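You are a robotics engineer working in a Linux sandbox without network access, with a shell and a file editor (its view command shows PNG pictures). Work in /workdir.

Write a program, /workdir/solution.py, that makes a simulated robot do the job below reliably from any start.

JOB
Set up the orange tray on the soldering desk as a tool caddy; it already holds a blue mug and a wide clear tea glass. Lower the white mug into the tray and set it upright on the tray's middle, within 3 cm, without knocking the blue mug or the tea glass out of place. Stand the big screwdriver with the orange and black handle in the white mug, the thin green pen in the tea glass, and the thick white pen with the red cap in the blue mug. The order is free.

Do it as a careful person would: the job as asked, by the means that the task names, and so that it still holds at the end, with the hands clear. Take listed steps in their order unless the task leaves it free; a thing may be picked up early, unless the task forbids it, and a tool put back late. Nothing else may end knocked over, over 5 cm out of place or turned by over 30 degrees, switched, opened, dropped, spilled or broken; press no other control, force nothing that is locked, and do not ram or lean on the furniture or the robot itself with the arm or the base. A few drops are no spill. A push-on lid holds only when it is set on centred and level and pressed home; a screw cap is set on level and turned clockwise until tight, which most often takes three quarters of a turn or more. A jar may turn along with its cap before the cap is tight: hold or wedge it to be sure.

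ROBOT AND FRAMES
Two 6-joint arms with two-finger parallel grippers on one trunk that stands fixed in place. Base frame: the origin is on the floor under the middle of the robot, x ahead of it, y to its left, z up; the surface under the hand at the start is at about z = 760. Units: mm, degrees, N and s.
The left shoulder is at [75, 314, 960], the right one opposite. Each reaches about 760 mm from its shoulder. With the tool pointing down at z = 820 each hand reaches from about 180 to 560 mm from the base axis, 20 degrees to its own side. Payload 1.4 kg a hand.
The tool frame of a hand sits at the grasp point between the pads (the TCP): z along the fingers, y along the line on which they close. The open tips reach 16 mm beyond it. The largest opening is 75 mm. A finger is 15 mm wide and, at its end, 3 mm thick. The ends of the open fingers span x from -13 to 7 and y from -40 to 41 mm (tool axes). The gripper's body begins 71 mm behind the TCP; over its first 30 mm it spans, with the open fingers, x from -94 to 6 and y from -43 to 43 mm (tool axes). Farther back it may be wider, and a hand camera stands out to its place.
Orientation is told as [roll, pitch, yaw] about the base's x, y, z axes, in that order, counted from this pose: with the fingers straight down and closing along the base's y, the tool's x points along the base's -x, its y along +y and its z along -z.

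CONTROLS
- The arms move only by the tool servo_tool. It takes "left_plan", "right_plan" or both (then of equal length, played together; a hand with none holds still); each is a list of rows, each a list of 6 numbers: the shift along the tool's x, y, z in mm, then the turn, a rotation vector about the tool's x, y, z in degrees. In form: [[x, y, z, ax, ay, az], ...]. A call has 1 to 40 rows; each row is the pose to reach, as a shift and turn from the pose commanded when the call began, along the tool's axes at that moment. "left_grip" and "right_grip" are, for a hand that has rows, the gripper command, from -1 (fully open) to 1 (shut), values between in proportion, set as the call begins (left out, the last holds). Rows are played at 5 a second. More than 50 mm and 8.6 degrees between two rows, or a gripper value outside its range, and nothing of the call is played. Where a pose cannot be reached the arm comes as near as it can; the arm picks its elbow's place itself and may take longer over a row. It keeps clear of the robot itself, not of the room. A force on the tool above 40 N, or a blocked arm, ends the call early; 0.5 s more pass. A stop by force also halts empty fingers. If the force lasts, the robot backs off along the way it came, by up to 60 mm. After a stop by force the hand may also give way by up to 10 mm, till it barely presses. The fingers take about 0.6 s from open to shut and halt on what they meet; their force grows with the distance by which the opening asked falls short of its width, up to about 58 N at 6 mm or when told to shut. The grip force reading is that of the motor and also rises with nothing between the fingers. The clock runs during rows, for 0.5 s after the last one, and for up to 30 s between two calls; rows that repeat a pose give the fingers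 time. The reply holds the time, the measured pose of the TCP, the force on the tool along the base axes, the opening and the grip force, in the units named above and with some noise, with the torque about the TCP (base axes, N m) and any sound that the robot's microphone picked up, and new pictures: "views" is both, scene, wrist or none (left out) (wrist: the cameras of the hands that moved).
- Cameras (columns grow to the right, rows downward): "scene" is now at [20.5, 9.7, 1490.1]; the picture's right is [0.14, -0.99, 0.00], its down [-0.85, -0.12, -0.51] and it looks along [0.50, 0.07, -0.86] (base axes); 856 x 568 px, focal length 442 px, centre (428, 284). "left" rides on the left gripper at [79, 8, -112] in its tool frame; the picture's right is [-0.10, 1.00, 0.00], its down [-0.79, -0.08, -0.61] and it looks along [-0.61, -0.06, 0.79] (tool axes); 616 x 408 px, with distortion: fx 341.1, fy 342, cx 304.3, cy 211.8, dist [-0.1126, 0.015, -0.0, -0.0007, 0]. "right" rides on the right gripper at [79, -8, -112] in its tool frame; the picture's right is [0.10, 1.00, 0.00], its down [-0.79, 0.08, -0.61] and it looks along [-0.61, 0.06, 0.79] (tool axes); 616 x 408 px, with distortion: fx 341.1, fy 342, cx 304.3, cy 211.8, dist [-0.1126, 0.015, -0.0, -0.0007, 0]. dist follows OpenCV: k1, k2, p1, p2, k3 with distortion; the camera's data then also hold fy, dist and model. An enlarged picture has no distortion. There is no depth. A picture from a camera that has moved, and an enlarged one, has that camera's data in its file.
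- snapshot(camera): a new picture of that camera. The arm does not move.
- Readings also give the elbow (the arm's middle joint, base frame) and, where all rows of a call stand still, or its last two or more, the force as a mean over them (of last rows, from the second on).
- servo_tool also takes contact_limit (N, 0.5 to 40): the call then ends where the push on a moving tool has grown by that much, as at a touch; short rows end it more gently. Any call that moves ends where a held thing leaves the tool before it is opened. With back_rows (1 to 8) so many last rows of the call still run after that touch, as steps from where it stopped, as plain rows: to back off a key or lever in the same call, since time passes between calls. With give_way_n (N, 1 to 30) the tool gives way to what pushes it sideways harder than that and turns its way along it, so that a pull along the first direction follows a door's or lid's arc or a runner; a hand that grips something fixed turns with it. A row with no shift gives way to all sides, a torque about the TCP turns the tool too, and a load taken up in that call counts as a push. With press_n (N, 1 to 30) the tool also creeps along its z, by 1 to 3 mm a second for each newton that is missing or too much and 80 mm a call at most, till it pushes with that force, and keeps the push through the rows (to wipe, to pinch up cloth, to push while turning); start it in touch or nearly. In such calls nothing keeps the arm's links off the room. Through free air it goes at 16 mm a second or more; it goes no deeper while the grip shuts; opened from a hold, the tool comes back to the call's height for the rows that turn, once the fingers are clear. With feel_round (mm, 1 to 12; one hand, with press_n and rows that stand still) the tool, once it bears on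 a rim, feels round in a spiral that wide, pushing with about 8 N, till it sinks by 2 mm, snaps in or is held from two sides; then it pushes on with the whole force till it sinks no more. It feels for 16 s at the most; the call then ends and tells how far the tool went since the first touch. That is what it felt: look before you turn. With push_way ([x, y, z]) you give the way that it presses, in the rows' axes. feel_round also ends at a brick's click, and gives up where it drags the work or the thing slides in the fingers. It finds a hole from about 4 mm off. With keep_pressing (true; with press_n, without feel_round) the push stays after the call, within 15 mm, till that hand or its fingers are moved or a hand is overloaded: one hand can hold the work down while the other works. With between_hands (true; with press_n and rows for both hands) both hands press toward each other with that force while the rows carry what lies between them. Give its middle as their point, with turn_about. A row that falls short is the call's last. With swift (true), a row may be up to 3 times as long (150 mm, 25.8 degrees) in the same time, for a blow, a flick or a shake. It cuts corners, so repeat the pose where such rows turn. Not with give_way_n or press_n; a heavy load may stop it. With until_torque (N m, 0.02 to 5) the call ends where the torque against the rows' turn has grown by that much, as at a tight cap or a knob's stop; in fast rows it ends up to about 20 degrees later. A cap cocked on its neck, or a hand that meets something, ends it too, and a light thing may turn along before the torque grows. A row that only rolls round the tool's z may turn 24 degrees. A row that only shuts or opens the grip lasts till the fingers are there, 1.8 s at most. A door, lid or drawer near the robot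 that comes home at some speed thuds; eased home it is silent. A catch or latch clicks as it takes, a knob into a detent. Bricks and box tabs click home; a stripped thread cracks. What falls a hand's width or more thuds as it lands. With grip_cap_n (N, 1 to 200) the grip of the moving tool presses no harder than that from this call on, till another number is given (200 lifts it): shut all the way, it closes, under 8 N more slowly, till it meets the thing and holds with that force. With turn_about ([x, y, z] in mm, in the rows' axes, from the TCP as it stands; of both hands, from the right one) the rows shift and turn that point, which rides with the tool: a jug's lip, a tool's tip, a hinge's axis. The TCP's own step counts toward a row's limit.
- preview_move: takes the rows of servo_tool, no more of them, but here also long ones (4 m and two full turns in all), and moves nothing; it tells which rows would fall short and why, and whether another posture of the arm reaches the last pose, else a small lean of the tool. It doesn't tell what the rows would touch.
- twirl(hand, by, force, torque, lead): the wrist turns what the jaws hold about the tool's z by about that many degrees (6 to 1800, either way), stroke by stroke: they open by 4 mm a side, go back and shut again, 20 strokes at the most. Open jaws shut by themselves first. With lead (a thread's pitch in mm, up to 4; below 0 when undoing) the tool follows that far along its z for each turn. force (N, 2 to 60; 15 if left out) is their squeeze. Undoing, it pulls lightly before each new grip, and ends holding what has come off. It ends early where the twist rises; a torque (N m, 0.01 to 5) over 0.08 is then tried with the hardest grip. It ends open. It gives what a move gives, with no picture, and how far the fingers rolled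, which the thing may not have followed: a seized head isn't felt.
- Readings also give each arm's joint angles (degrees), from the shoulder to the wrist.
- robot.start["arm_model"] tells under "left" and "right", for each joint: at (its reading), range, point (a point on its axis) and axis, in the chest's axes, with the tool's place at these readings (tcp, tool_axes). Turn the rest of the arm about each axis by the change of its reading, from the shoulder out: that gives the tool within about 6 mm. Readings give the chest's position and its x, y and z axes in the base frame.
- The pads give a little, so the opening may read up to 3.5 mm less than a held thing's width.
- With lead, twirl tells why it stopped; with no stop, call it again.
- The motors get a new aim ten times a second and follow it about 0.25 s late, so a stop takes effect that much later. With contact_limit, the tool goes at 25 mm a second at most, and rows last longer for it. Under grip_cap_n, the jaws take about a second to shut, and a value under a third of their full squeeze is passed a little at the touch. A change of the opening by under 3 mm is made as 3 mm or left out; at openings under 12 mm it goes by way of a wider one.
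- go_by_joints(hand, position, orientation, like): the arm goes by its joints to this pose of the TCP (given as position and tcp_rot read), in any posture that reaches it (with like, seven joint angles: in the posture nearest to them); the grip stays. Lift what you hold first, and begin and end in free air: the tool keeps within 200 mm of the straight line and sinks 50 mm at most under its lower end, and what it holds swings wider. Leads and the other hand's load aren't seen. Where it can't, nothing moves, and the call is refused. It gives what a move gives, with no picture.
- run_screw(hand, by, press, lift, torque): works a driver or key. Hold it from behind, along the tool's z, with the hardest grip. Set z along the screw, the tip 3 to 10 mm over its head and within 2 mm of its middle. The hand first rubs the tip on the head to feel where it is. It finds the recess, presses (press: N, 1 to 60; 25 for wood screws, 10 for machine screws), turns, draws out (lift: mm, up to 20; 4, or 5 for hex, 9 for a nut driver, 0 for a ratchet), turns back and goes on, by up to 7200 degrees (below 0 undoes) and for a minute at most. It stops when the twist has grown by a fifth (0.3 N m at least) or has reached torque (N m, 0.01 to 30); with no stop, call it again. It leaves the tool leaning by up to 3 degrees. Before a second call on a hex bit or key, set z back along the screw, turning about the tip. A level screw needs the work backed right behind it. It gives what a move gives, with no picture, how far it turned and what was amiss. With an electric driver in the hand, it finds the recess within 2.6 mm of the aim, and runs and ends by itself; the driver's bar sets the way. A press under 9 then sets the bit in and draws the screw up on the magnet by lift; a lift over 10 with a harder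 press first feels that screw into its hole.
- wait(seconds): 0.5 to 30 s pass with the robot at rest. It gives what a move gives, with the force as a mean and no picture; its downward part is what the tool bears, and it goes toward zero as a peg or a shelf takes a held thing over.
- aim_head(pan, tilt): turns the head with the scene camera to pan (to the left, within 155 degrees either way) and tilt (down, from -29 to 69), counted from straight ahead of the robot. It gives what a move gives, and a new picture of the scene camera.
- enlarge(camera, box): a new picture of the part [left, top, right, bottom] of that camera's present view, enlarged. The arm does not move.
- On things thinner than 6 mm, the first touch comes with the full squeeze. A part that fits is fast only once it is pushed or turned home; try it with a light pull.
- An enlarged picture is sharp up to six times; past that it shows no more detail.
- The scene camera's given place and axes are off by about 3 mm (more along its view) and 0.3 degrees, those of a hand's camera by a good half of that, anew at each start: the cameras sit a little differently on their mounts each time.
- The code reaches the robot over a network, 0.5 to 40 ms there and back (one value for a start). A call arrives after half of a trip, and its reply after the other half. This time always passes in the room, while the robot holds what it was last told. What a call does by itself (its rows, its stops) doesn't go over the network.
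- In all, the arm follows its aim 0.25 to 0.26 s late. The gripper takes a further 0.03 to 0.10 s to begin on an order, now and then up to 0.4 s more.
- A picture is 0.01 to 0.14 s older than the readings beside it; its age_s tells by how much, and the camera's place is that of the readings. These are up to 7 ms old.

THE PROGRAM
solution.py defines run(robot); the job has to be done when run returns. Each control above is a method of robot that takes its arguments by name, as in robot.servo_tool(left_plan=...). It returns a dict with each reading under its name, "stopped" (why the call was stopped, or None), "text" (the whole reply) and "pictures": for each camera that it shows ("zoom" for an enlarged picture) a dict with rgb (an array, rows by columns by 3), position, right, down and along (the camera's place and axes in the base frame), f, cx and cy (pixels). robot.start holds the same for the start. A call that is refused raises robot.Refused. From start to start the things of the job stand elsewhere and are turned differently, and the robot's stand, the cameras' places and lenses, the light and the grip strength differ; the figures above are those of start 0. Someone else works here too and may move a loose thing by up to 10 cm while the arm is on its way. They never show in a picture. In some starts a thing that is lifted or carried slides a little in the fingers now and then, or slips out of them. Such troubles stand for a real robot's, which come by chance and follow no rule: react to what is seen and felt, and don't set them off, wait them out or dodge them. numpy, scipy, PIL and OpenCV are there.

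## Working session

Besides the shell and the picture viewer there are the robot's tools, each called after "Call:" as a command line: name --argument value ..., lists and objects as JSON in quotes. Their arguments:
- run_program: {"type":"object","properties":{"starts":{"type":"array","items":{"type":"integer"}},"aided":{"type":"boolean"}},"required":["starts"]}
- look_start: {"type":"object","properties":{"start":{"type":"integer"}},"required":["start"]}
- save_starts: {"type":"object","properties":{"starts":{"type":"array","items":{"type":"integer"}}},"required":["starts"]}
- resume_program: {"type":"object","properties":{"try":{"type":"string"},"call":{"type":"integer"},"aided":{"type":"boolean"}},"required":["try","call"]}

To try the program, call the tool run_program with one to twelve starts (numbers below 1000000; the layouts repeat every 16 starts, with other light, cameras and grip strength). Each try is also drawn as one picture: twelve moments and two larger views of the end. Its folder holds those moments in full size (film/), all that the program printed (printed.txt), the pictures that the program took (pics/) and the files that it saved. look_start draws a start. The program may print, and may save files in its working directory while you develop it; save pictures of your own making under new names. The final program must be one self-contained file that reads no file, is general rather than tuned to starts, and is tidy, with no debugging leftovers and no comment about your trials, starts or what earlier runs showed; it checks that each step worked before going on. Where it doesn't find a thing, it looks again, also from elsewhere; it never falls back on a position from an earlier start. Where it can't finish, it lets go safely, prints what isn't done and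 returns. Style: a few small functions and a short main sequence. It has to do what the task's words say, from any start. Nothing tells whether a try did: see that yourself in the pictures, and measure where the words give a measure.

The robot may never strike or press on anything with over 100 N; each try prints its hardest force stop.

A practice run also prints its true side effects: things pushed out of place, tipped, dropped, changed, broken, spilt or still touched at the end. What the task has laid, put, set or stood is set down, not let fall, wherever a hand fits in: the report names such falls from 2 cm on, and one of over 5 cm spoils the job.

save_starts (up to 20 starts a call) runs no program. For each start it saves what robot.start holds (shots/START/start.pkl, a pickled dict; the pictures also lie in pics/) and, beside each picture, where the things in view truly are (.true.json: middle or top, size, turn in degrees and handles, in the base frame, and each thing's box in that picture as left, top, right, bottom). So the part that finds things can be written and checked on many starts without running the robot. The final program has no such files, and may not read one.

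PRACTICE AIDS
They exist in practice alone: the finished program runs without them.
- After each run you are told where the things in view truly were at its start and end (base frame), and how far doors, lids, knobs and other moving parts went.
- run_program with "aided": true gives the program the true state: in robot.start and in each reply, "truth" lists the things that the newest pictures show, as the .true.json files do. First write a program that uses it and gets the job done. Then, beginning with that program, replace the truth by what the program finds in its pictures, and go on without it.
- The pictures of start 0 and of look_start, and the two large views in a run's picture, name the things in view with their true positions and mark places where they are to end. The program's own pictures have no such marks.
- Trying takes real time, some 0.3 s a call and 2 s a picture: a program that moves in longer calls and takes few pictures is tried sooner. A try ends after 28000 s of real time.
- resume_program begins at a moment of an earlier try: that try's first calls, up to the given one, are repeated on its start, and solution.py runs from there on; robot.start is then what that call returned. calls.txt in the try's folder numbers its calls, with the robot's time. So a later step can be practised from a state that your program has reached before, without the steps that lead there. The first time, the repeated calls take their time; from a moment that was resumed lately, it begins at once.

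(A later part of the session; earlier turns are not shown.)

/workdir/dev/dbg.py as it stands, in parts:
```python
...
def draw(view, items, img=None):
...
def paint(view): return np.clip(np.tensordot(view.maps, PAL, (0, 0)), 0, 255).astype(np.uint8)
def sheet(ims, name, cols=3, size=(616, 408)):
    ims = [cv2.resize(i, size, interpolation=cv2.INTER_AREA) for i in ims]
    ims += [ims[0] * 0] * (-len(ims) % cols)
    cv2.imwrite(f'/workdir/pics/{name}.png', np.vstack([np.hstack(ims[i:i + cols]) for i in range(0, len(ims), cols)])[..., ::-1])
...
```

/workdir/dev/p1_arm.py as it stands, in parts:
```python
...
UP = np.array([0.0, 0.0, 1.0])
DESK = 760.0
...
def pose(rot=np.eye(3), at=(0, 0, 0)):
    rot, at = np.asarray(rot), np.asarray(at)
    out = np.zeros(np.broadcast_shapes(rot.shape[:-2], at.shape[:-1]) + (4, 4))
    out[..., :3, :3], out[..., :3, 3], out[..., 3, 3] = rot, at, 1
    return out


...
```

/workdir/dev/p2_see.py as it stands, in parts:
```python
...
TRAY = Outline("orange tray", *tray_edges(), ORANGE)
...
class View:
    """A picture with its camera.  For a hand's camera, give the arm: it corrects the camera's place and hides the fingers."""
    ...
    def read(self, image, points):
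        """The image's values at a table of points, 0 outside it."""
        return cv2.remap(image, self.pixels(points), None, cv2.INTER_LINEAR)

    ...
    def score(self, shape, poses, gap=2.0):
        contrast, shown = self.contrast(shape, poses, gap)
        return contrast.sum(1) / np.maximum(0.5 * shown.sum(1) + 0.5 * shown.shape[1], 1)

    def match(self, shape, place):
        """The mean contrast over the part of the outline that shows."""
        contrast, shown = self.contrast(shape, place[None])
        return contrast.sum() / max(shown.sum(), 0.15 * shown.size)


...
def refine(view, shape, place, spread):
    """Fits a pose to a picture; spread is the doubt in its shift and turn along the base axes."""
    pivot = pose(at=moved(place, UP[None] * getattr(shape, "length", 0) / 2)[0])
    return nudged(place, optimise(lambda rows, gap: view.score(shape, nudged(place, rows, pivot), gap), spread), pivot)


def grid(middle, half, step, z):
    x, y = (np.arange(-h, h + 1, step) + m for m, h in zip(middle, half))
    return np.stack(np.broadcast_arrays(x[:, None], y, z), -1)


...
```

View /workdir/pics/a.png

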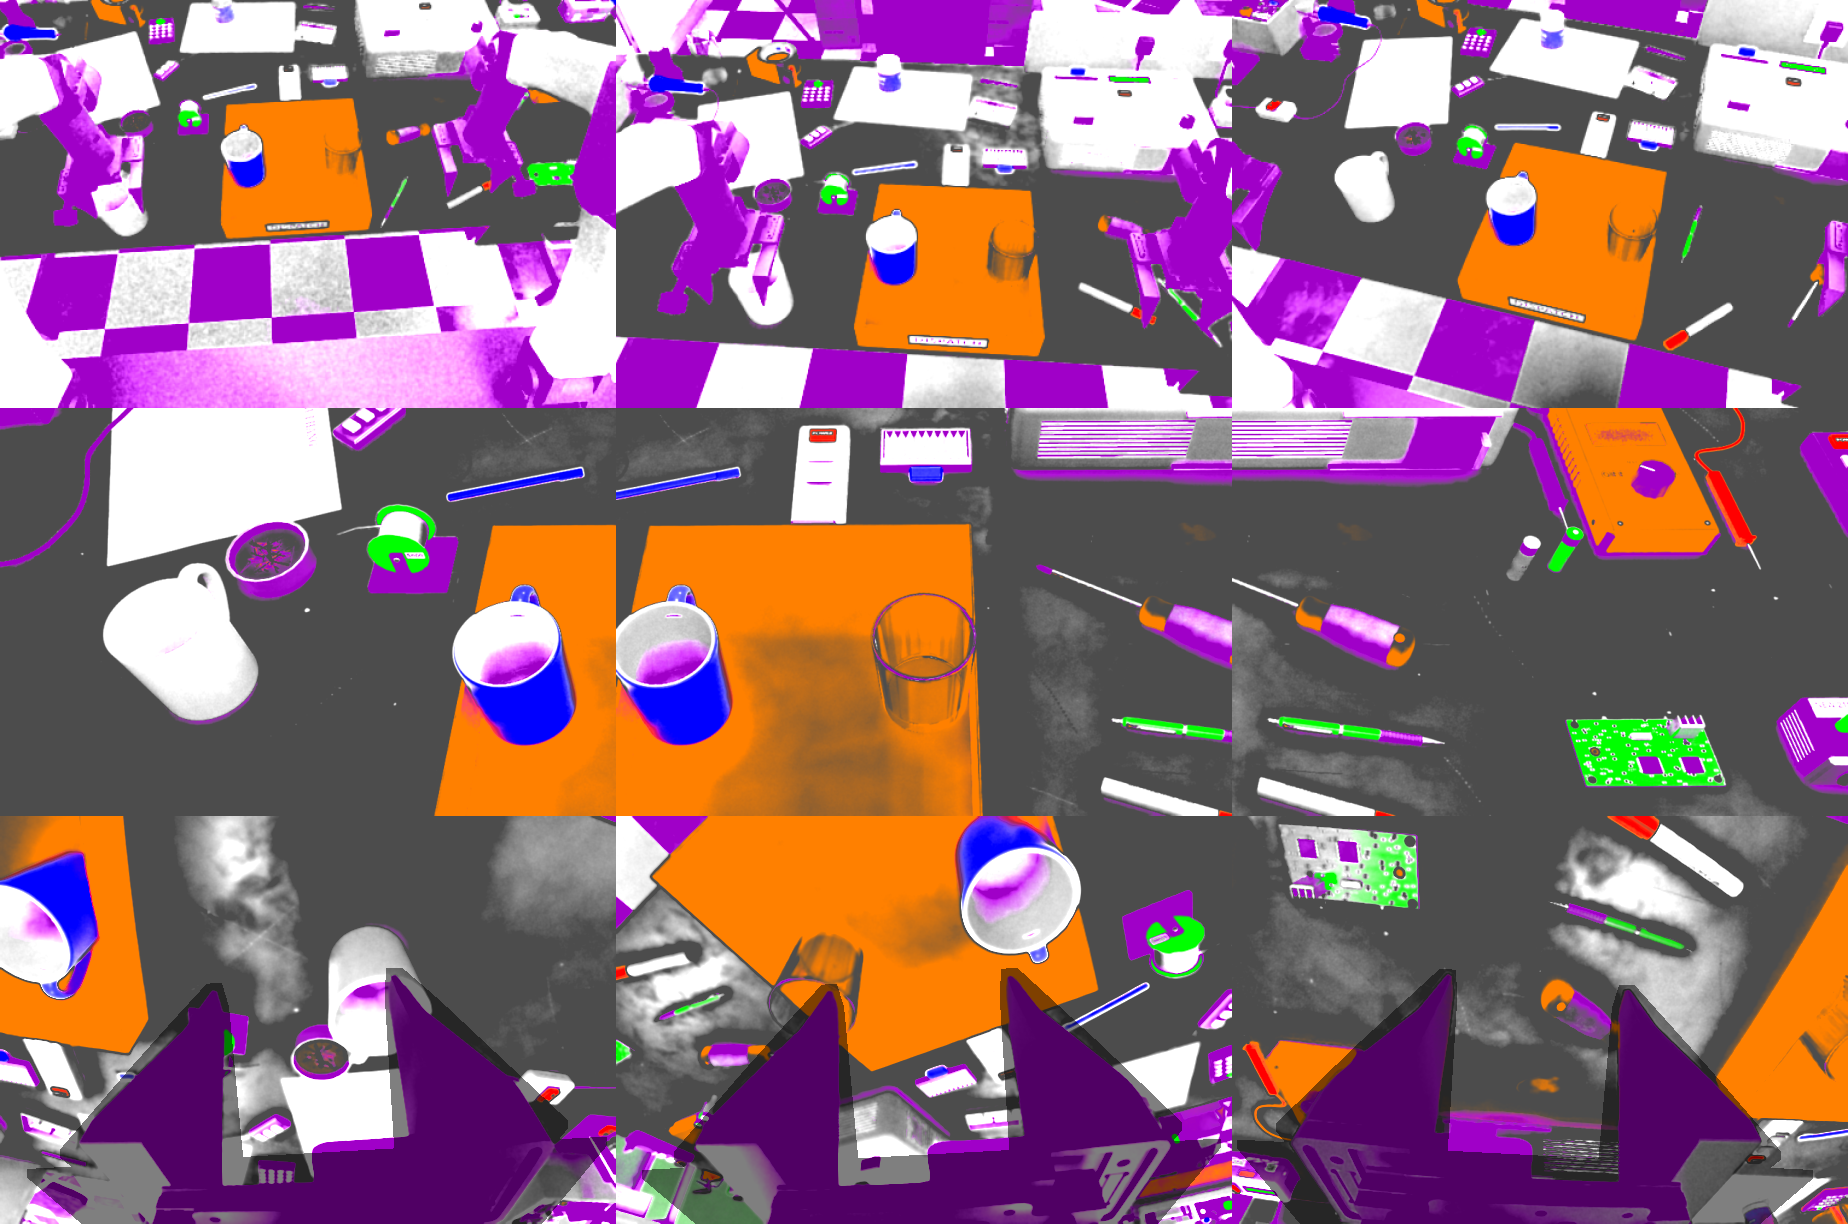

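```bash
cd /workdir; ls; ls dev; cat dev/p1_arm.py
```

```text
dev
pics
runs
shots
solution.py
start0
arm0.py
ba.py
ba4.txt
ba8.txt
cam0.py
dbg.py
e1.py
e2.py
e3.py
e4.py
fitm.py
kin.py
p1_arm.py
p2_see.py
t1.py
t2.py
t3.py
t4.py
t5.py
t6.py
"""Sets up the orange tray as a tool caddy.  Units are mm and degrees; poses are 4x4 matrices in the base frame."""
import itertools

import cv2
import numpy as np
from numpy.linalg import inv, norm
from scipy.spatial.transform import Rotation

UP = np.array([0.0, 0.0, 1.0])
DESK = 760.0


class Setback(Exception):
    """A step did not work; the hand lets go safely and the step is begun anew."""


# ---------------------------------------------------------------- geometry

def turn(axes, *degrees):
    """Rotation matrices from one angle, or array of angles, for each axis."""
    angles = np.stack(np.broadcast_arrays(*degrees), -1)
    return Rotation.from_euler(axes, angles.reshape(-1, len(axes)), degrees=True).as_matrix().reshape(angles.shape[:-1] + (3, 3))


def pose(rot=np.eye(3), at=(0, 0, 0)):
    rot, at = np.asarray(rot), np.asarray(at)
    out = np.zeros(np.broadcast_shapes(rot.shape[:-2], at.shape[:-1]) + (4, 4))
    out[..., :3, :3], out[..., :3, 3], out[..., 3, 3] = rot, at, 1
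    return out


def to_pose(row):
    """The pose of [shift, rotation vector]."""
    return pose(Rotation.from_rotvec(row[..., 3:], degrees=True).as_matrix(), row[..., :3])


def to_row(matrix):
    return np.concatenate([matrix[..., :3, 3], Rotation.from_matrix(matrix[..., :3, :3]).as_rotvec(degrees=True)], -1)


def moved(matrix, points):
    return points @ np.swapaxes(matrix[..., :3, :3], -1, -2) + matrix[..., None, :3, 3]


def raised(matrix, height):
    return pose(at=height * UP) @ matrix


def unit(vectors):
    return vectors / np.maximum(norm(vectors, axis=-1, keepdims=True), 1e-9)


def ring(count):
    angles = np.arange(count) * 2 * np.pi / count
    return np.stack([np.cos(angles), np.sin(angles), 0 * angles], -1)


def hand_pose(at, heading, tilt):
    """Fingers down, then tilted outward along the heading."""
    return pose(turn("ZY", heading, -tilt) @ np.diag([-1.0, 1.0, -1.0]), at)


# ---------------------------------------------------------------- the arms

JOINT_RANGE = np.array([(-100, 100), (-88, 118), (14, 175), (-88, 88), (-88, 88), (-118, 118)])
UPPER_ARM, FOREARM, FOREARM_BEND, WRIST_LINK = 264.0, 252.2, 13.76, 74.1
WRIST_TO_TOOL = pose(turn("Y", 90), (166.3, 0, -44.0))


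class Arm:
    """One arm.  Poses given and returned are of the true hand, which lies at the read pose times self.slack."""

    def __init__(self, robot, side):
        self.robot, self.side, self.reading = robot, side, robot.start
        self.sign = 1 if side == "left" else -1
        self.base = np.array(robot.start["chest position"]) + (60, 300 * self.sign, 0)
        self.slack = np.eye(4)
        self.command = self.read_pose()

    def read_pose(self):
        return pose(turn("xyz", *self.reading[self.side + "_tcp_rot"]) @ np.diag([-1.0, 1.0, -1.0]),
                    self.reading[self.side + "_position"])

    @property
    def hand(self):
        return self.read_pose() @ self.slack

    @property
    def opening(self):
        return self.reading[self.side + "_width"]

    def joints(self, hands):
        """Joint angles for hand poses, and by how many degrees they stay inside their ranges."""
        wrist = hands @ inv(WRIST_TO_TOOL @ self.slack)
        x, y, z = (wrist[..., :3, 3] - self.base).T
        swing = np.degrees(np.arctan2(y, x))
        pitch, side, roll = Rotation.from_matrix(turn("Z", -swing) @ wrist[..., :3, :3]).as_euler("YZX").T
        out, up = np.hypot(x, y) - 20 - WRIST_LINK * np.cos(pitch), z + WRIST_LINK * np.sin(pitch)
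        bend = np.arccos(np.clip((out ** 2 + up ** 2 - UPPER_ARM ** 2 - FOREARM ** 2) / (2 * UPPER_ARM * FOREARM), -1, 1))
        shoulder = np.degrees(np.arctan2(out, up) - np.arctan2(FOREARM * np.sin(bend), UPPER_ARM + FOREARM * np.cos(bend)))
        elbow = np.degrees(bend) + FOREARM_BEND
        angles = np.stack([swing, shoulder, elbow, np.degrees(pitch) + 90 - shoulder - elbow,
                           np.degrees(side), np.degrees(roll)], -1)
        margin = np.minimum(angles - JOINT_RANGE[:, 0], JOINT_RANGE[:, 1] - angles) - (0, 0, 12, 0, 0, 0)
        return angles, margin.min(-1)

    def hands(self, angles):
        """Hand poses for rows of joint angles."""
        swing, shoulder, elbow, wrist, side, roll = angles.T
        pitch = shoulder + elbow + wrist - 90
        lean = np.radians([shoulder, shoulder + elbow - FOREARM_BEND, pitch + 90]).T
        links = (UPPER_ARM, FOREARM, WRIST_LINK)
        at = np.stack([20 + np.sin(lean) @ links, 0 * swing, np.cos(lean) @ links], -1)
        return (pose(turn("Z", swing), self.base) @ pose(turn("YZX", pitch, side, roll), at)
                @ WRIST_TO_TOOL @ self.slack)

    def play(self, commands, **options):
        """Plays commanded poses and returns why the arm stopped early, if it did."""
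        for first in range(0, len(commands), 40):
            part = np.array(commands[first:first + 40])
            plan = {self.side + "_plan": to_row(inv(self.command) @ part).round(3).tolist()}
            self.reading = self.robot.servo_tool(**plan, **options)
            self.command = part[-1]
            if self.reading["stopped"] or norm(self.command[:3, 3] - self.read_pose()[:3, 3]) > 30:
                self.command = self.read_pose()
                return self.reading["stopped"] or "the arm fell short"
        return None

    def follow(self, hands):
        stopped = self.play(hands @ inv(self.slack))
        if stopped:
            raise Setback(stopped)

    def glide(self, goal, step=15, **options):
        """Moves straight to a pose nearby, counted from where the hand has come to rest."""
        row = to_row(self.slack @ inv(self.hand) @ goal @ inv(self.slack))
        count = int(max(norm(row[:3]) / step, norm(row[3:]) / 4)) + 1
        return self.play(self.command @ to_pose(row * np.linspace(0, 1, count + 1)[1:, None]), **options)

    def settle(self, goal, within=3.0, step=15):
        """Glides to the goal and makes up for what the soft joints leave undone."""
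        for _ in range(4):
            stopped = self.glide(goal, step)
            if stopped:
                raise Setback(stopped)
            if norm(self.hand[:3, 3] - goal[:3, 3]) < within:
                break

    def set_opening(self, width, force=200):
        self.play([self.command] * (6 if width == 0 else 2), grip_cap_n=force, **{self.side + "_grip": 1 - width / 37.5})

    def sweep(self, goal, bow=0):
        """Hand poses along an eased move in joint space; the shoulder leans back by bow on the way, which lifts the hand."""
        start, end = self.joints(self.hand)[0], self.joints(goal)[0]
        for count in range(2, 120):
            share = 0.5 - 0.5 * np.cos(np.linspace(0, np.pi, count + 1))[:, None]
            arch = np.minimum(1, 1.5 * np.sin(np.pi * share)) * (0, bow, 0, 0, 0, 0)
            hands = self.hands(start + share * (end - start) - arch)
            steps = to_row(inv(hands[:-1]) @ hands[1:])
            if norm(steps[:, :3], axis=1).max() < 35 and norm(steps[:, 3:], axis=1).max() < 6.5:
                break
        return hands[1:]
```

```bash
cd /workdir; cat dev/p2_see.py; cat dev/dbg.py; cat dev/t5.py; cat dev/t6.py; cat dev/e4.py
```

```text
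# ---------------------------------------------------------------- what the things look like

COLOURS = ORANGE, RED, GREEN, BLUE, WHITE, DARK, STEEL, LINE = range(8)


class Round:
    """A thing that is round about its z axis: rows of (z, radius, colour from here on)."""

    def __init__(self, name, profile, key, rest=None, grips=()):
        self.name, self.key, self.rest, self.grips = name, key, rest, grips
        self.z, self.r, colours = (np.array(column) for column in zip(*profile))
        self.length = self.z[-1]
        marks = []  # z, angle round the axis, way along it, whether it is a seam between two colours, colour
        for z in np.linspace(3, self.length - 3, 24):
            marks += [(z, side, 0, 0, colours[np.searchsorted(self.z, z) - 1]) for side in (-90, 90)]
        for i, z in enumerate(self.z):
            if i in (0, len(profile) - 1):
                marks += [(z, angle, 1 if i else -1, 0, colours[i]) for angle in self.arc(i)]
            elif colours[i] != colours[i - 1]:
                marks += [(z, angle, way, 1, colours[i - (way > 0)]) for angle in self.arc(i) for way in (-1, 1)]
        self.marks = (np.array(marks) * (1, np.pi / 180, 1, 1, 1)).T.astype(np.float32)

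    def arc(self, row):
        return np.linspace(-80, 80, 25) if self.r[row] > 25 else (-25, 0, 25)

    def radius(self, z):
        return np.interp(z, self.z, self.r)

    def outline(self, poses, eye, gap):
        """For each pose: points just inside the edges seen from the eye, points just outside, and the inner colours."""
        z, angle, way, seam, colours = self.marks
        axis, sight = poses[:, :3, 2], poses[:, :3, 3] - eye
        away = sight - (sight * axis).sum(1, keepdims=True) * axis
        facing = pose(np.stack([unit(away), np.cross(axis, unit(away)), axis], -1), poses[:, :3, 3]).astype(np.float32)
        across, along = norm(away, axis=1, keepdims=True).astype(np.float32), (sight * axis).sum(1, keepdims=True).astype(np.float32) + z
        r, cos, sin, distance = self.radius(z).astype(np.float32), np.cos(angle), np.sin(angle), np.hypot(across, along)
        wide = r / np.sqrt(np.maximum(1 - (way == 0) * (r / across) ** 2, 0.5))
        edge = np.stack(np.broadcast_arrays(-r * cos * np.where(seam > 0, 1, way * np.sign(along)), wide * sin, z), -1)
        onward = way * np.where(seam > 0, 1, cos) / distance
        normal = np.stack(np.broadcast_arrays(-onward * along, sin * (1 - seam), onward * across), -1)
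        inward = np.where(way == 0, np.minimum(r, gap), gap)[:, None]
        return moved(facing, edge - inward * normal), moved(facing, edge + gap * normal), colours.astype(int)

    def skin(self):
        """Points on the surface."""
        z = np.repeat(np.linspace(0, self.length, int(self.length / 18) + 1), 12)
        return np.resize(ring(12), (len(z), 3)) * self.radius(z)[:, None] + z[:, None] * UP


class Outline:
    """A thing known by fixed edges: their points, their outward normals and the colour within."""

    def __init__(self, name, points, normals, colour):
        self.name, self.points, self.normals, self.colour = name, points, normals, colour

    def outline(self, poses, eye, gap):
        inner = self.points if self.colour == LINE else self.points - gap * self.normals
        return moved(poses, inner), moved(poses, self.points + gap * self.normals), np.full(len(inner), self.colour)


TRAY_HALF, TRAY_HEIGHT, TRAY_FLOOR = np.array([149.0, 139.0, 0.0]), 60.0, 3.0
CUP_RADIUS, MUG_HEIGHT, GLASS_HEIGHT = 39.0, 95.0, 92.0


def tray_edges():
    sides = [(normal, np.cross(UP, normal)) for normal in ring(4)]
    rows = [((normal + share * along) * TRAY_HALF + height * UP, normal) for normal, along in sides
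            for share in np.linspace(-0.95, 0.95, 20) for height in (0, TRAY_HEIGHT)]
    return np.array(rows).swapaxes(0, 1)


TRAY = Outline("orange tray", *tray_edges(), ORANGE)
GLASS = Outline("tea glass", np.tile(ring(40) * 38.7 + GLASS_HEIGHT * UP, (2, 1)), np.vstack([ring(40), -ring(40)]) * 2, LINE)
HANDLE = Outline("handle", np.array([(x, y, z) for x, z in ((50, 80), (56, 79), (62, 75), (67, 69), (70, 61)) for y in (-6, 6)]),
                 np.tile([(0, -1, 0), (0, 1, 0)], (5, 1)), WHITE)
WHITE_MUG = Round("white mug", [(0, 38, WHITE), (5, 39, WHITE), (95, 39, WHITE)], key=(50, WHITE))
BLUE_MUG = Round("blue mug", [(0, 38, BLUE), (5, 39, BLUE), (93, 39, WHITE), (95, 38, WHITE)], key=(40, BLUE))
# rest: the heights of the axis' two ends when lying; grips: (place on the axis, whether the end at z = 0 goes down)
SCREWDRIVER = Round("screwdriver", [(0, 2, DARK), (15, 2.7, STEEL), (102, 2.7, ORANGE), (106, 12, ORANGE), (125, 13, DARK),
                                    (150, 16.5, DARK), (186, 16.5, ORANGE), (198, 14, ORANGE), (204, 7, ORANGE)],
                    key=(155, DARK), rest=(8, 18), grips=[(155, True)])
GREEN_PEN = Round("green pen", [(0, 1, STEEL), (18, 4.5, DARK), (51, 5, GREEN), (132, 5, STEEL), (134, 2, STEEL), (142, 2, STEEL)],
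                  key=(90, GREEN), rest=(5, 5), grips=[(116, True), (28, False)])
WHITE_PEN = Round("white pen", [(0, 7.3, WHITE), (90, 7.5, RED), (128, 7.7, RED)],
                  key=(109, RED), rest=(7.5, 7.5), grips=[(112, True), (16, False)])


# ---------------------------------------------------------------- pictures

def ramp(values, low, high):
    return np.clip((values - low) / (high - low), 0, 1)


def colour_maps(rgb):
    """How well each pixel fits each colour, from 0 to 1.  The desk's own colour serves as the white balance."""
    logs = np.log(cv2.GaussianBlur(rgb.astype(np.float32), (0, 0), 0.7) + 12)
    red, blue, light = logs[..., 0] - logs[..., 1], logs[..., 2] - logs[..., 1], logs.max(-1)
    beige = (red > 0.03) & (red < 0.35) & (blue < -0.06) & (blue > -0.4) & (light > 4.7)
    desk = [np.median(each[beige]) for each in (red, blue, light)] if beige.mean() > 0.01 else (0.18, -0.17, 5.35)
    red, blue, light = red - desk[0], blue - desk[1], light - desk[2]
    warm = red - blue
    maps = np.zeros((len(COLOURS),) + red.shape, np.float32)
    maps[RED] = ramp(red, 0.35, 0.7) * ramp(blue, -0.1, 0.1)
    maps[ORANGE] = ramp(warm, 0.2, 0.55) * ramp(red, 0.1, 0.25) * (1 - maps[RED])
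    maps[GREEN] = ramp(-red, 0.22, 0.45) * ramp(-blue, -0.15, 0.0)
    maps[BLUE] = ramp(blue, 0.35, 0.6) * (1 - maps[RED])
    plain = 1 - maps.max(0)
    maps[DARK] = plain * ramp(-light, 0.5, 0.9)
    maps[WHITE] = plain * ramp(-light, 1.0, 0.6) * (0.3 + 0.7 * ramp(-warm, 0.04, 0.18))
    maps[STEEL] = plain * np.maximum(ramp(-warm, 0.04, 0.18), ramp(-light, 0.2, 0.5))
    maps[LINE] = ramp(cv2.morphologyEx(logs[..., 0], cv2.MORPH_BLACKHAT, np.ones((9, 9))), 0.03, 0.4)
    return maps


def hand_points(opening):
    """Points on the two fingers and on the rest of the hand, in the tool's frame."""
    blade = [(6, 16), (-6, 16), (6, -10), (-28, -10), (6, -35), (-53, -35), (6, -65), (-50, -60), (-100, -58)]
    fingers = [[(x, side * (opening / 2 + out * (8 - 0.3 * z)), z) for x, z in blade for out in (0, 1)] for side in (-1, 1)]
    body = [(x, y, z) for x in (6, -45, -98) for y in (-48, 0, 48) for z in (-71, -95)]
    camera = [(x, y, z) for x, z in ((101, -119), (86, -104), (71, -119), (86, -134), (40, -115)) for y in (-20, 20)]
    return np.array(fingers), np.vstack([body, camera, ring(8) * 70 + (-44, 0, -165)])


class View:
    """A picture with its camera.  For a hand's camera, give the arm: it corrects the camera's place and hides the fingers."""

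    def __init__(self, picture, arm=None):
        self.picture, self.maps = picture, colour_maps(picture["rgb"])
        self.camera = pose(np.array([picture["right"], picture["down"], picture["along"]]).T, picture["position"])
        self.clear = np.ones(self.maps.shape[1:], np.float32)
        if arm:
            self.camera = arm.hand @ inv(arm.read_pose()) @ self.camera
            fingers, rest = hand_points(arm.opening)
            for part in (*fingers, rest[:18:2] * (1, 1.5, 1)):
                corners = self.pixels(moved(arm.hand, part)).astype(np.int32)
                cv2.fillConvexPoly(self.clear, cv2.convexHull(corners), 0)
            self.clear = cv2.erode(self.clear, np.ones((9, 9)))

    @property
    def eye(self):
        return self.camera[:3, 3]

    def pixels(self, points):
        matrix, lens = inv(self.camera).astype(np.float32), self.picture
        x, y, z = (matrix[:3, :3] @ points.reshape(-1, 3).astype(np.float32).T + matrix[:3, 3:]).reshape(3, *points.shape[:-1])
        x, y = x / np.maximum(z, 1), y / np.maximum(z, 1)
        k1, k2 = map(float, lens.get("dist", (0, 0))[:2])
        square = np.minimum(x * x + y * y, 3)
        bend = 1 + square * (k1 + k2 * square)
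        return np.stack([x * bend * lens["f"] + lens["cx"], y * bend * lens.get("fy", lens["f"]) + lens["cy"]], -1).astype(np.float32)

    def read(self, image, points):
        """The image's values at a table of points, 0 outside it."""
        return cv2.remap(image, self.pixels(points), None, cv2.INTER_LINEAR)

    def contrast(self, shape, poses, gap=2.0):
        """For each pose and edge point: how much more of the right colour lies inside than outside, and whether it shows."""
        inner, outer, colours = shape.outline(poses, self.eye, gap)
        pixels = self.pixels(np.vstack([inner, outer]))
        shown = np.prod(np.split(cv2.remap(self.clear, pixels, None, cv2.INTER_LINEAR), 2), axis=0)
        pixels[..., 1] += colours * len(self.clear)
        inner, outer = np.split(cv2.remap(self.maps.reshape(-1, self.clear.shape[1]), pixels, None, cv2.INTER_LINEAR), 2)
        return (inner - outer) * shown, shown

    def score(self, shape, poses, gap=2.0):
        contrast, shown = self.contrast(shape, poses, gap)
        return contrast.sum(1) / np.maximum(0.5 * shown.sum(1) + 0.5 * shown.shape[1], 1)

    def match(self, shape, place):
        """The mean contrast over the part of the outline that shows."""
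        contrast, shown = self.contrast(shape, place[None])
        return contrast.sum() / max(shown.sum(), 0.15 * shown.size)


def optimise(score, spread):
    """The offsets, of about the given spread, with the best score(offsets, gap), by ever narrower sampling."""
    random, spread = np.random.default_rng(0), np.array(spread, float)
    kept, best = np.zeros((0, len(spread))), random.standard_normal((400, len(spread)))
    for step, gap in enumerate(np.geomspace(4.5, 1.5, 14).tolist()):
        cover = 1.3 * np.cov(best.T) + 1e-6 * np.eye(len(spread))
        tried = np.vstack([kept, random.multivariate_normal(best.mean(0), cover, (1 if step else 5) * 80 * np.count_nonzero(spread))])
        best = tried[np.argsort(0.003 * (tried ** 2).sum(1) - score(tried * spread, gap))[:40]]
        kept = best[:10]
    return best.mean(0) * spread


def nudged(place, offsets, pivot):
    """A pose shifted and turned, along and about the pivot's axes."""
    return pivot @ to_pose(offsets) @ inv(pivot) @ place


def refine(view, shape, place, spread):
    """Fits a pose to a picture; spread is the doubt in its shift and turn along the base axes."""
    pivot = pose(at=moved(place, UP[None] * getattr(shape, "length", 0) / 2)[0])
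    return nudged(place, optimise(lambda rows, gap: view.score(shape, nudged(place, rows, pivot), gap), spread), pivot)


def grid(middle, half, step, z):
    x, y = (np.arange(-h, h + 1, step) + m for m, h in zip(middle, half))
    return np.stack(np.broadcast_arrays(x[:, None], y, z), -1)


def best_fit(view, shape, places, spread, least):
    """Refines the most likely of many poses, and returns the best if it matches well enough."""
    if len(places) == 0:
        return None
    scores = np.concatenate([view.score(shape, part, 4.0) for part in np.array_split(places, len(places) // 3000 + 1)])
    fits = []
    for _ in range(3):
        start = places[scores.argmax()]
        fits.append(refine(view, shape, start, spread))
        scores[norm(places[:, :3, 3] - start[:3, 3], axis=1) < 25] = -1
    fit = max(fits, key=lambda place: view.score(shape, place[None])[0])
    return fit if view.match(shape, fit) > least else None


def lying(stick, at, heading):
    """The pose of a stick that lies with its middle over a point; its x axis points up."""
    slope = np.degrees((stick.rest[1] - stick.rest[0]) / stick.length)
    middle = np.asarray(at) * (1, 1, 0) + (DESK + np.mean(stick.rest)) * UP
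    return pose(turn("ZYZ", heading, 90 - slope, 180), middle) @ pose(at=-stick.length / 2 * UP)


def find_stick(view, stick, middle, half):
    z, colour = stick.key
    spots = grid(middle, half, 5 if stick.radius(z) < 10 else 9, DESK + stick.rest[1])
    spots = spots[view.read(view.maps[colour], spots) > 0.5]
    places = lying(stick, spots[:, None], np.arange(0, 360, 8)) @ pose(at=(stick.length / 2 - z) * UP)
    return best_fit(view, stick, places.reshape(-1, 4, 4), (5, 5, 0, 0, 0, 4), 0.4)


def find_mug(view, mug, middle, half, floor):
    z, colour = mug.key
    spots = grid(middle, half, 5, floor)
    spots = spots[view.read(view.maps[colour], spots + z * UP) > 0.4]
    return best_fit(view, mug, pose(at=spots), (4, 4, 0, 0, 0, 0), 0.3)


def turn_to_handle(view, mug):
    """The mug's pose with x toward its handle.  A handle that does not stand out faces the camera."""
    places = mug @ pose(turn("Z", np.arange(0, 360, 4)))
    scores = view.score(HANDLE, places, 3.0)
    return places[scores.argmax() if scores.max() > 0.15 else (places[:, :3, 0] @ (view.eye - mug[:3, 3])).argmax()]


def find_tray(view):
    spots = grid((550, 0), (250, 450), 10, DESK)
    filled = cv2.blur(view.read(view.maps[ORANGE], spots + 30 * UP), (27, 29))
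    places = pose(turn("Z", np.arange(-88, 90, 8)), spots.reshape(-1, 3)[np.argsort(-filled.ravel())[:60], None])
    return best_fit(view, TRAY, places.reshape(-1, 4, 4), (8, 8, 0, 0, 0, 4), 0.2)


def find_glass(view, tray):
    spots = moved(tray, grid((0, 0), TRAY_HALF[:2] - 30, 2, TRAY_FLOOR)).reshape(-1, 3)
    return best_fit(view, GLASS, pose(at=spots), (1.5, 1.5, 0, 0, 0, 0), 0.2)
import pickle, json, time
np.set_printoptions(precision=1, suppress=True, linewidth=170)
def draw(view, items, img=None):
    im = view.picture['rgb'].copy() if img is None else img
    if img is None: im[view.clear < .5] = im[view.clear < .5] // 2 + (0, 0, 90)
    for shape, place, *col in items:
        if place is None: continue
        a, b, c = shape.outline(place[None], view.eye, 0.01)
        for u, v in view.pixels(a[0]):
            if abs(u) < 5000 and abs(v) < 5000: cv2.circle(im, (int(u * 16), int(v * 16)), 20, col[0] if col else (0, 255, 255), -1, cv2.LINE_AA, 4)
    return im
PAL = np.array([(255, 128, 0), (255, 0, 0), (0, 255, 0), (0, 0, 255), (255, 255, 255), (160, 0, 200), (0, 0, 0), (0, 0, 0)])
def paint(view): return np.clip(np.tensordot(view.maps, PAL, (0, 0)), 0, 255).astype(np.uint8)
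def sheet(ims, name, cols=3, size=(616, 408)):
    ims = [cv2.resize(i, size, interpolation=cv2.INTER_AREA) for i in ims]
    ims += [ims[0] * 0] * (-len(ims) % cols)
    cv2.imwrite(f'/workdir/pics/{name}.png', np.vstack([np.hstack(ims[i:i + cols]) for i in range(0, len(ims), cols)])[..., ::-1])
def mid(shape, place): return moved(place, UP[None] * shape.length / 2)[0]
for f in ('p1_arm.py','p2_see.py','dbg.py'): exec(open(f).read())
ims=[]
for s in range(16):
    st=pickle.load(open(f'../shots/{s}/start.pkl','rb')); v=View(st['pictures']['scene']); t0=time.time()
    TT=json.load(open(f'../shots/{s}/pics/000_scene.true.json'))['things']; T={}
    for t in TT: T.setdefault(t['name'],t)
    tray=find_tray(v); c=np.array(T['dispatch tray']['top'])
    out=[f'{s} tray {(tray[:3,3]-c)[:2]} {np.degrees(np.arctan2(tray[1,0],tray[0,0])):.1f} {v.match(TRAY,tray):.2f}']
    items=[(TRAY,tray)]
    for sh,p,tr in ((BLUE_MUG,find_mug(v,BLUE_MUG,tray[:2,3],(150,150),763),c+(0,97,0)),(GLASS,find_glass(v,tray),c+(9,-99,0)),(WHITE_MUG,find_mug(v,WHITE_MUG,(480,350),(200,250),760),np.array(T['mug']['centre'])-(18,0,0))):
        out.append(f'{sh.name[:3]} '+('None' if p is None else f'{(p[:3,3]-tr)[:2]} {v.match(sh,p):.2f}')); items.append((sh,p))
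    for sh,n in ((SCREWDRIVER,'cross screwdriver'),(GREEN_PEN,'pen'),(WHITE_PEN,'flux pen')):
        p=find_stick(v,sh,(520,-250),(230,250)); items.append((sh,p))
        out.append(f'{n[:3]} '+('None' if p is None else f'{(mid(sh,p)-T[n]["centre"])[:2]} {v.match(sh,p):.2f}'))
    print(' | '.join(out),round(time.time()-t0))
log=pickle.load(open('../runs/003_start8/log.pkl','rb'))
class R: start=log[0][1]
for i in (3,5,7,-6,-1,8):
    t,r=log[i]; a=None
    if t!='zoom': a=Arm(R,t); a.reading=r
    v=View(r['pictures'][t],a); ims.append(paint(v)//(2-(v.clear[...,None]>0)).astype(np.uint8))
sheet(ims,'a')
for f in ('p1_arm.py','p2_see.py','dbg.py'): exec(open(f).read())
ims=[]
for s in (1,10,12):
    st=pickle.load(open(f'../shots/{s}/start.pkl','rb')); v=View(st['pictures']['scene']); ims.append(paint(v)[100:440,170:680])
log=pickle.load(open('../runs/003_start8/log.pkl','rb'))
class R: start=log[0][1]
for i in (3,5,7,-6,-1,8):
    t,r=log[i]; a=None
    if t!='zoom': a=Arm(R,t); a.reading=r
    v=View(r['pictures'][t],a); ims.append(paint(v)//(2-(v.clear[...,None]>0)).astype(np.uint8))
sheet(ims,'a')
import pickle
LOG = []
def zoom_at(robot, cam, X, half):
    Y = (np.array(X) - cam['position']); z = Y @ cam['along']
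    u, v = cam['cx'] + cam['f'] * (Y @ cam['right']) / z, cam['cy'] + cam['f'] * (Y @ cam['down']) / z
    h = half * cam['f'] / z
    return robot.enlarge(camera='scene', box=[int(u - 1.5 * h), int(v - h), int(u + 1.5 * h), int(v + h)])
def run(robot):
    L, R = Arm(robot, 'left'), Arm(robot, 'right')
    L.follow(L.sweep(hand_pose([200, 560, 960], 50, 0)))
    cam = robot.aim_head(pan=0, tilt=55)['pictures']['scene']
    best = []
    for px in (350, 400, 450, 500, 550):
        for py in (-200, -100, 0, 100):
            for pz in (1000, 1050, 1100):
                p = np.array([px, py, pz], float); y = unit(p - cam['position']); a = unit(np.cross(UP, y)); b = np.cross(y, a)
                for an in range(0, 180, 15):
                    z = a * np.cos(np.radians(an)) + b * np.sin(np.radians(an))
                    for sg in (1, -1):
                        T = pose(np.array([np.cross(sg * y, z), sg * y, z]).T, p); best.append((R.joints(T)[1] - an / 5, len(best), T))
    T = max(best)[2]; print(max(best)[0], T.round(2))
    R.follow(R.sweep(hand_pose([400, -300, 1000], 0, 30)))
    R.follow(R.sweep(T)); R.set_opening(0, 10); R.settle(T)
    LOG.append(('side', R.reading, zoom_at(robot, cam, T[:3, 3] - 60 * T[:3, 2], 110)))
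    T = T @ pose(at=(-44, 0, 0)) @ pose(turn('Z', -80 * np.sign(R.joints(T)[0][5]))) @ pose(at=(44, 0, 0))
    R.follow(R.sweep(T)); R.set_opening(40); R.settle(T)
    LOG.append(('front', R.reading, zoom_at(robot, cam, T[:3, 3] - 60 * T[:3, 2], 110)))
    pickle.dump(LOG, open('log.pkl', 'wb'))
```

View /workdir/start0/pics/000_scene.png

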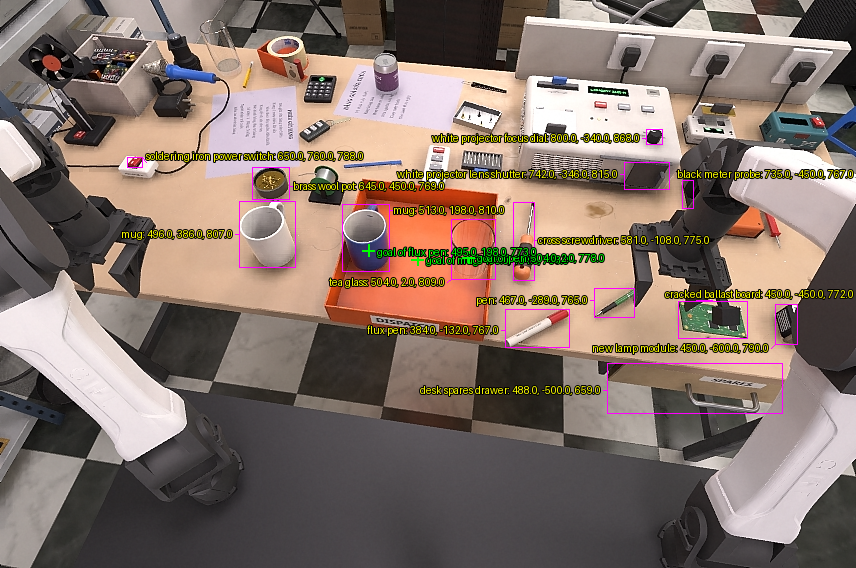

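```bash
cd /workdir/dev; export OPENBLAS_NUM_THREADS=1; cat > t7.py <<'E'
for f in ('p1_arm.py','p2_see.py','dbg.py'): exec(open(f).read())
st=pickle.load(open(f'../shots/1/start.pkl','rb')); v=View(st['pictures']['scene']); t0=time.time()
TT=json.load(open(f'../shots/1/pics/000_scene.true.json'))['things']; T={}
for t in TT: T.setdefault(t['name'],t)
print(T['dispatch tray'])
c=np.array(T['dispatch tray']['top']); p=pose(at=(c[0],c[1],760))
print(v.match(TRAY,p), v.score(TRAY,p[None],4.0))
spots = grid((550, 0), (250, 450), 10, DESK)
filled = cv2.blur(v.read(v.maps[ORANGE], spots + 30 * UP), (27, 29))
print(spots.reshape(-1, 3)[np.argsort(-filled.ravel())[:60:10]])
q=refine(v,TRAY,p,(8, 8, 0, 0, 0, 4)); print(q, v.match(TRAY,q))
sheet([draw(v,[(TRAY,p),(TRAY,q,(255,0,255))]),paint(v)],'a',2,(856,568))
for t in TT: print(t['name'], {k:t[k] for k in t if k in('centre','top','size')})
E
python t7.py
```

```text
{'name': 'dispatch tray', 'top': [545.0, 1.0, 763.0], 'size': [270.0, 290.0], 'yaw': -90.0}
0.18766637 [0.3]
[[580. -10. 760.]
 [570. -20. 760.]
 [570. -30. 760.]
 [580. -40. 760.]
 [580.  20. 760.]
 [580. -50. 760.]]
[[  1.   -0.    0.  544.7]
 [  0.    1.    0.   -1.4]
 [  0.    0.    1.  760. ]
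 [  0.    0.    0.    1. ]] 0.1932881
mug {'centre': [467.0, 335.0, 807.0], 'size': [116.0, 78.0, 95.0]}
dispatch tray {'top': [545.0, 1.0, 763.0], 'size': [270.0, 290.0]}
pen {'centre': [456.0, -200.0, 765.0], 'size': [142.0, 12.0, 10.0]}
tea glass {'centre': [554.0, -98.0, 809.0], 'size': [80.0, 78.0, 92.0]}
cross screwdriver {'centre': [638.0, -306.0, 775.0], 'size': [204.0, 34.0, 31.0]}
flux pen {'centre': [459.0, -358.0, 767.0], 'size': [128.0, 18.0, 16.0]}
mug {'centre': [563.0, 98.0, 810.0], 'size': [116.0, 78.0, 95.0]}
cracked ballast board {'centre': [500.0, -550.0, 772.0], 'size': [110.0, 60.0, 23.0]}
solder spool reel {'centre': [695.0, 225.0, 800.0]}
brass wool pot {'centre': [695.0, 350.0, 769.0], 'size': [64.0, 64.0, 19.0]}
solder spool {'centre': [695.0, 235.0, 790.0], 'size': [91.0, 60.0, 60.0]}
dispatch tray {'centre': [545.0, 1.0, 790.0], 'size': [280.0, 300.0, 60.0]}
flat rechargeable cell {'centre': [690.0, -530.0, 785.0], 'size': [14.0, 14.0, 50.0]}
desk spares drawer {'centre': [538.0, -600.0, 659.0]}
white projector lens shutter {'centre': [792.0, -446.0, 815.0]}
pry stick {'centre': [794.0, 146.0, 763.0], 'size': [131.0, 11.0, 6.0]}
```

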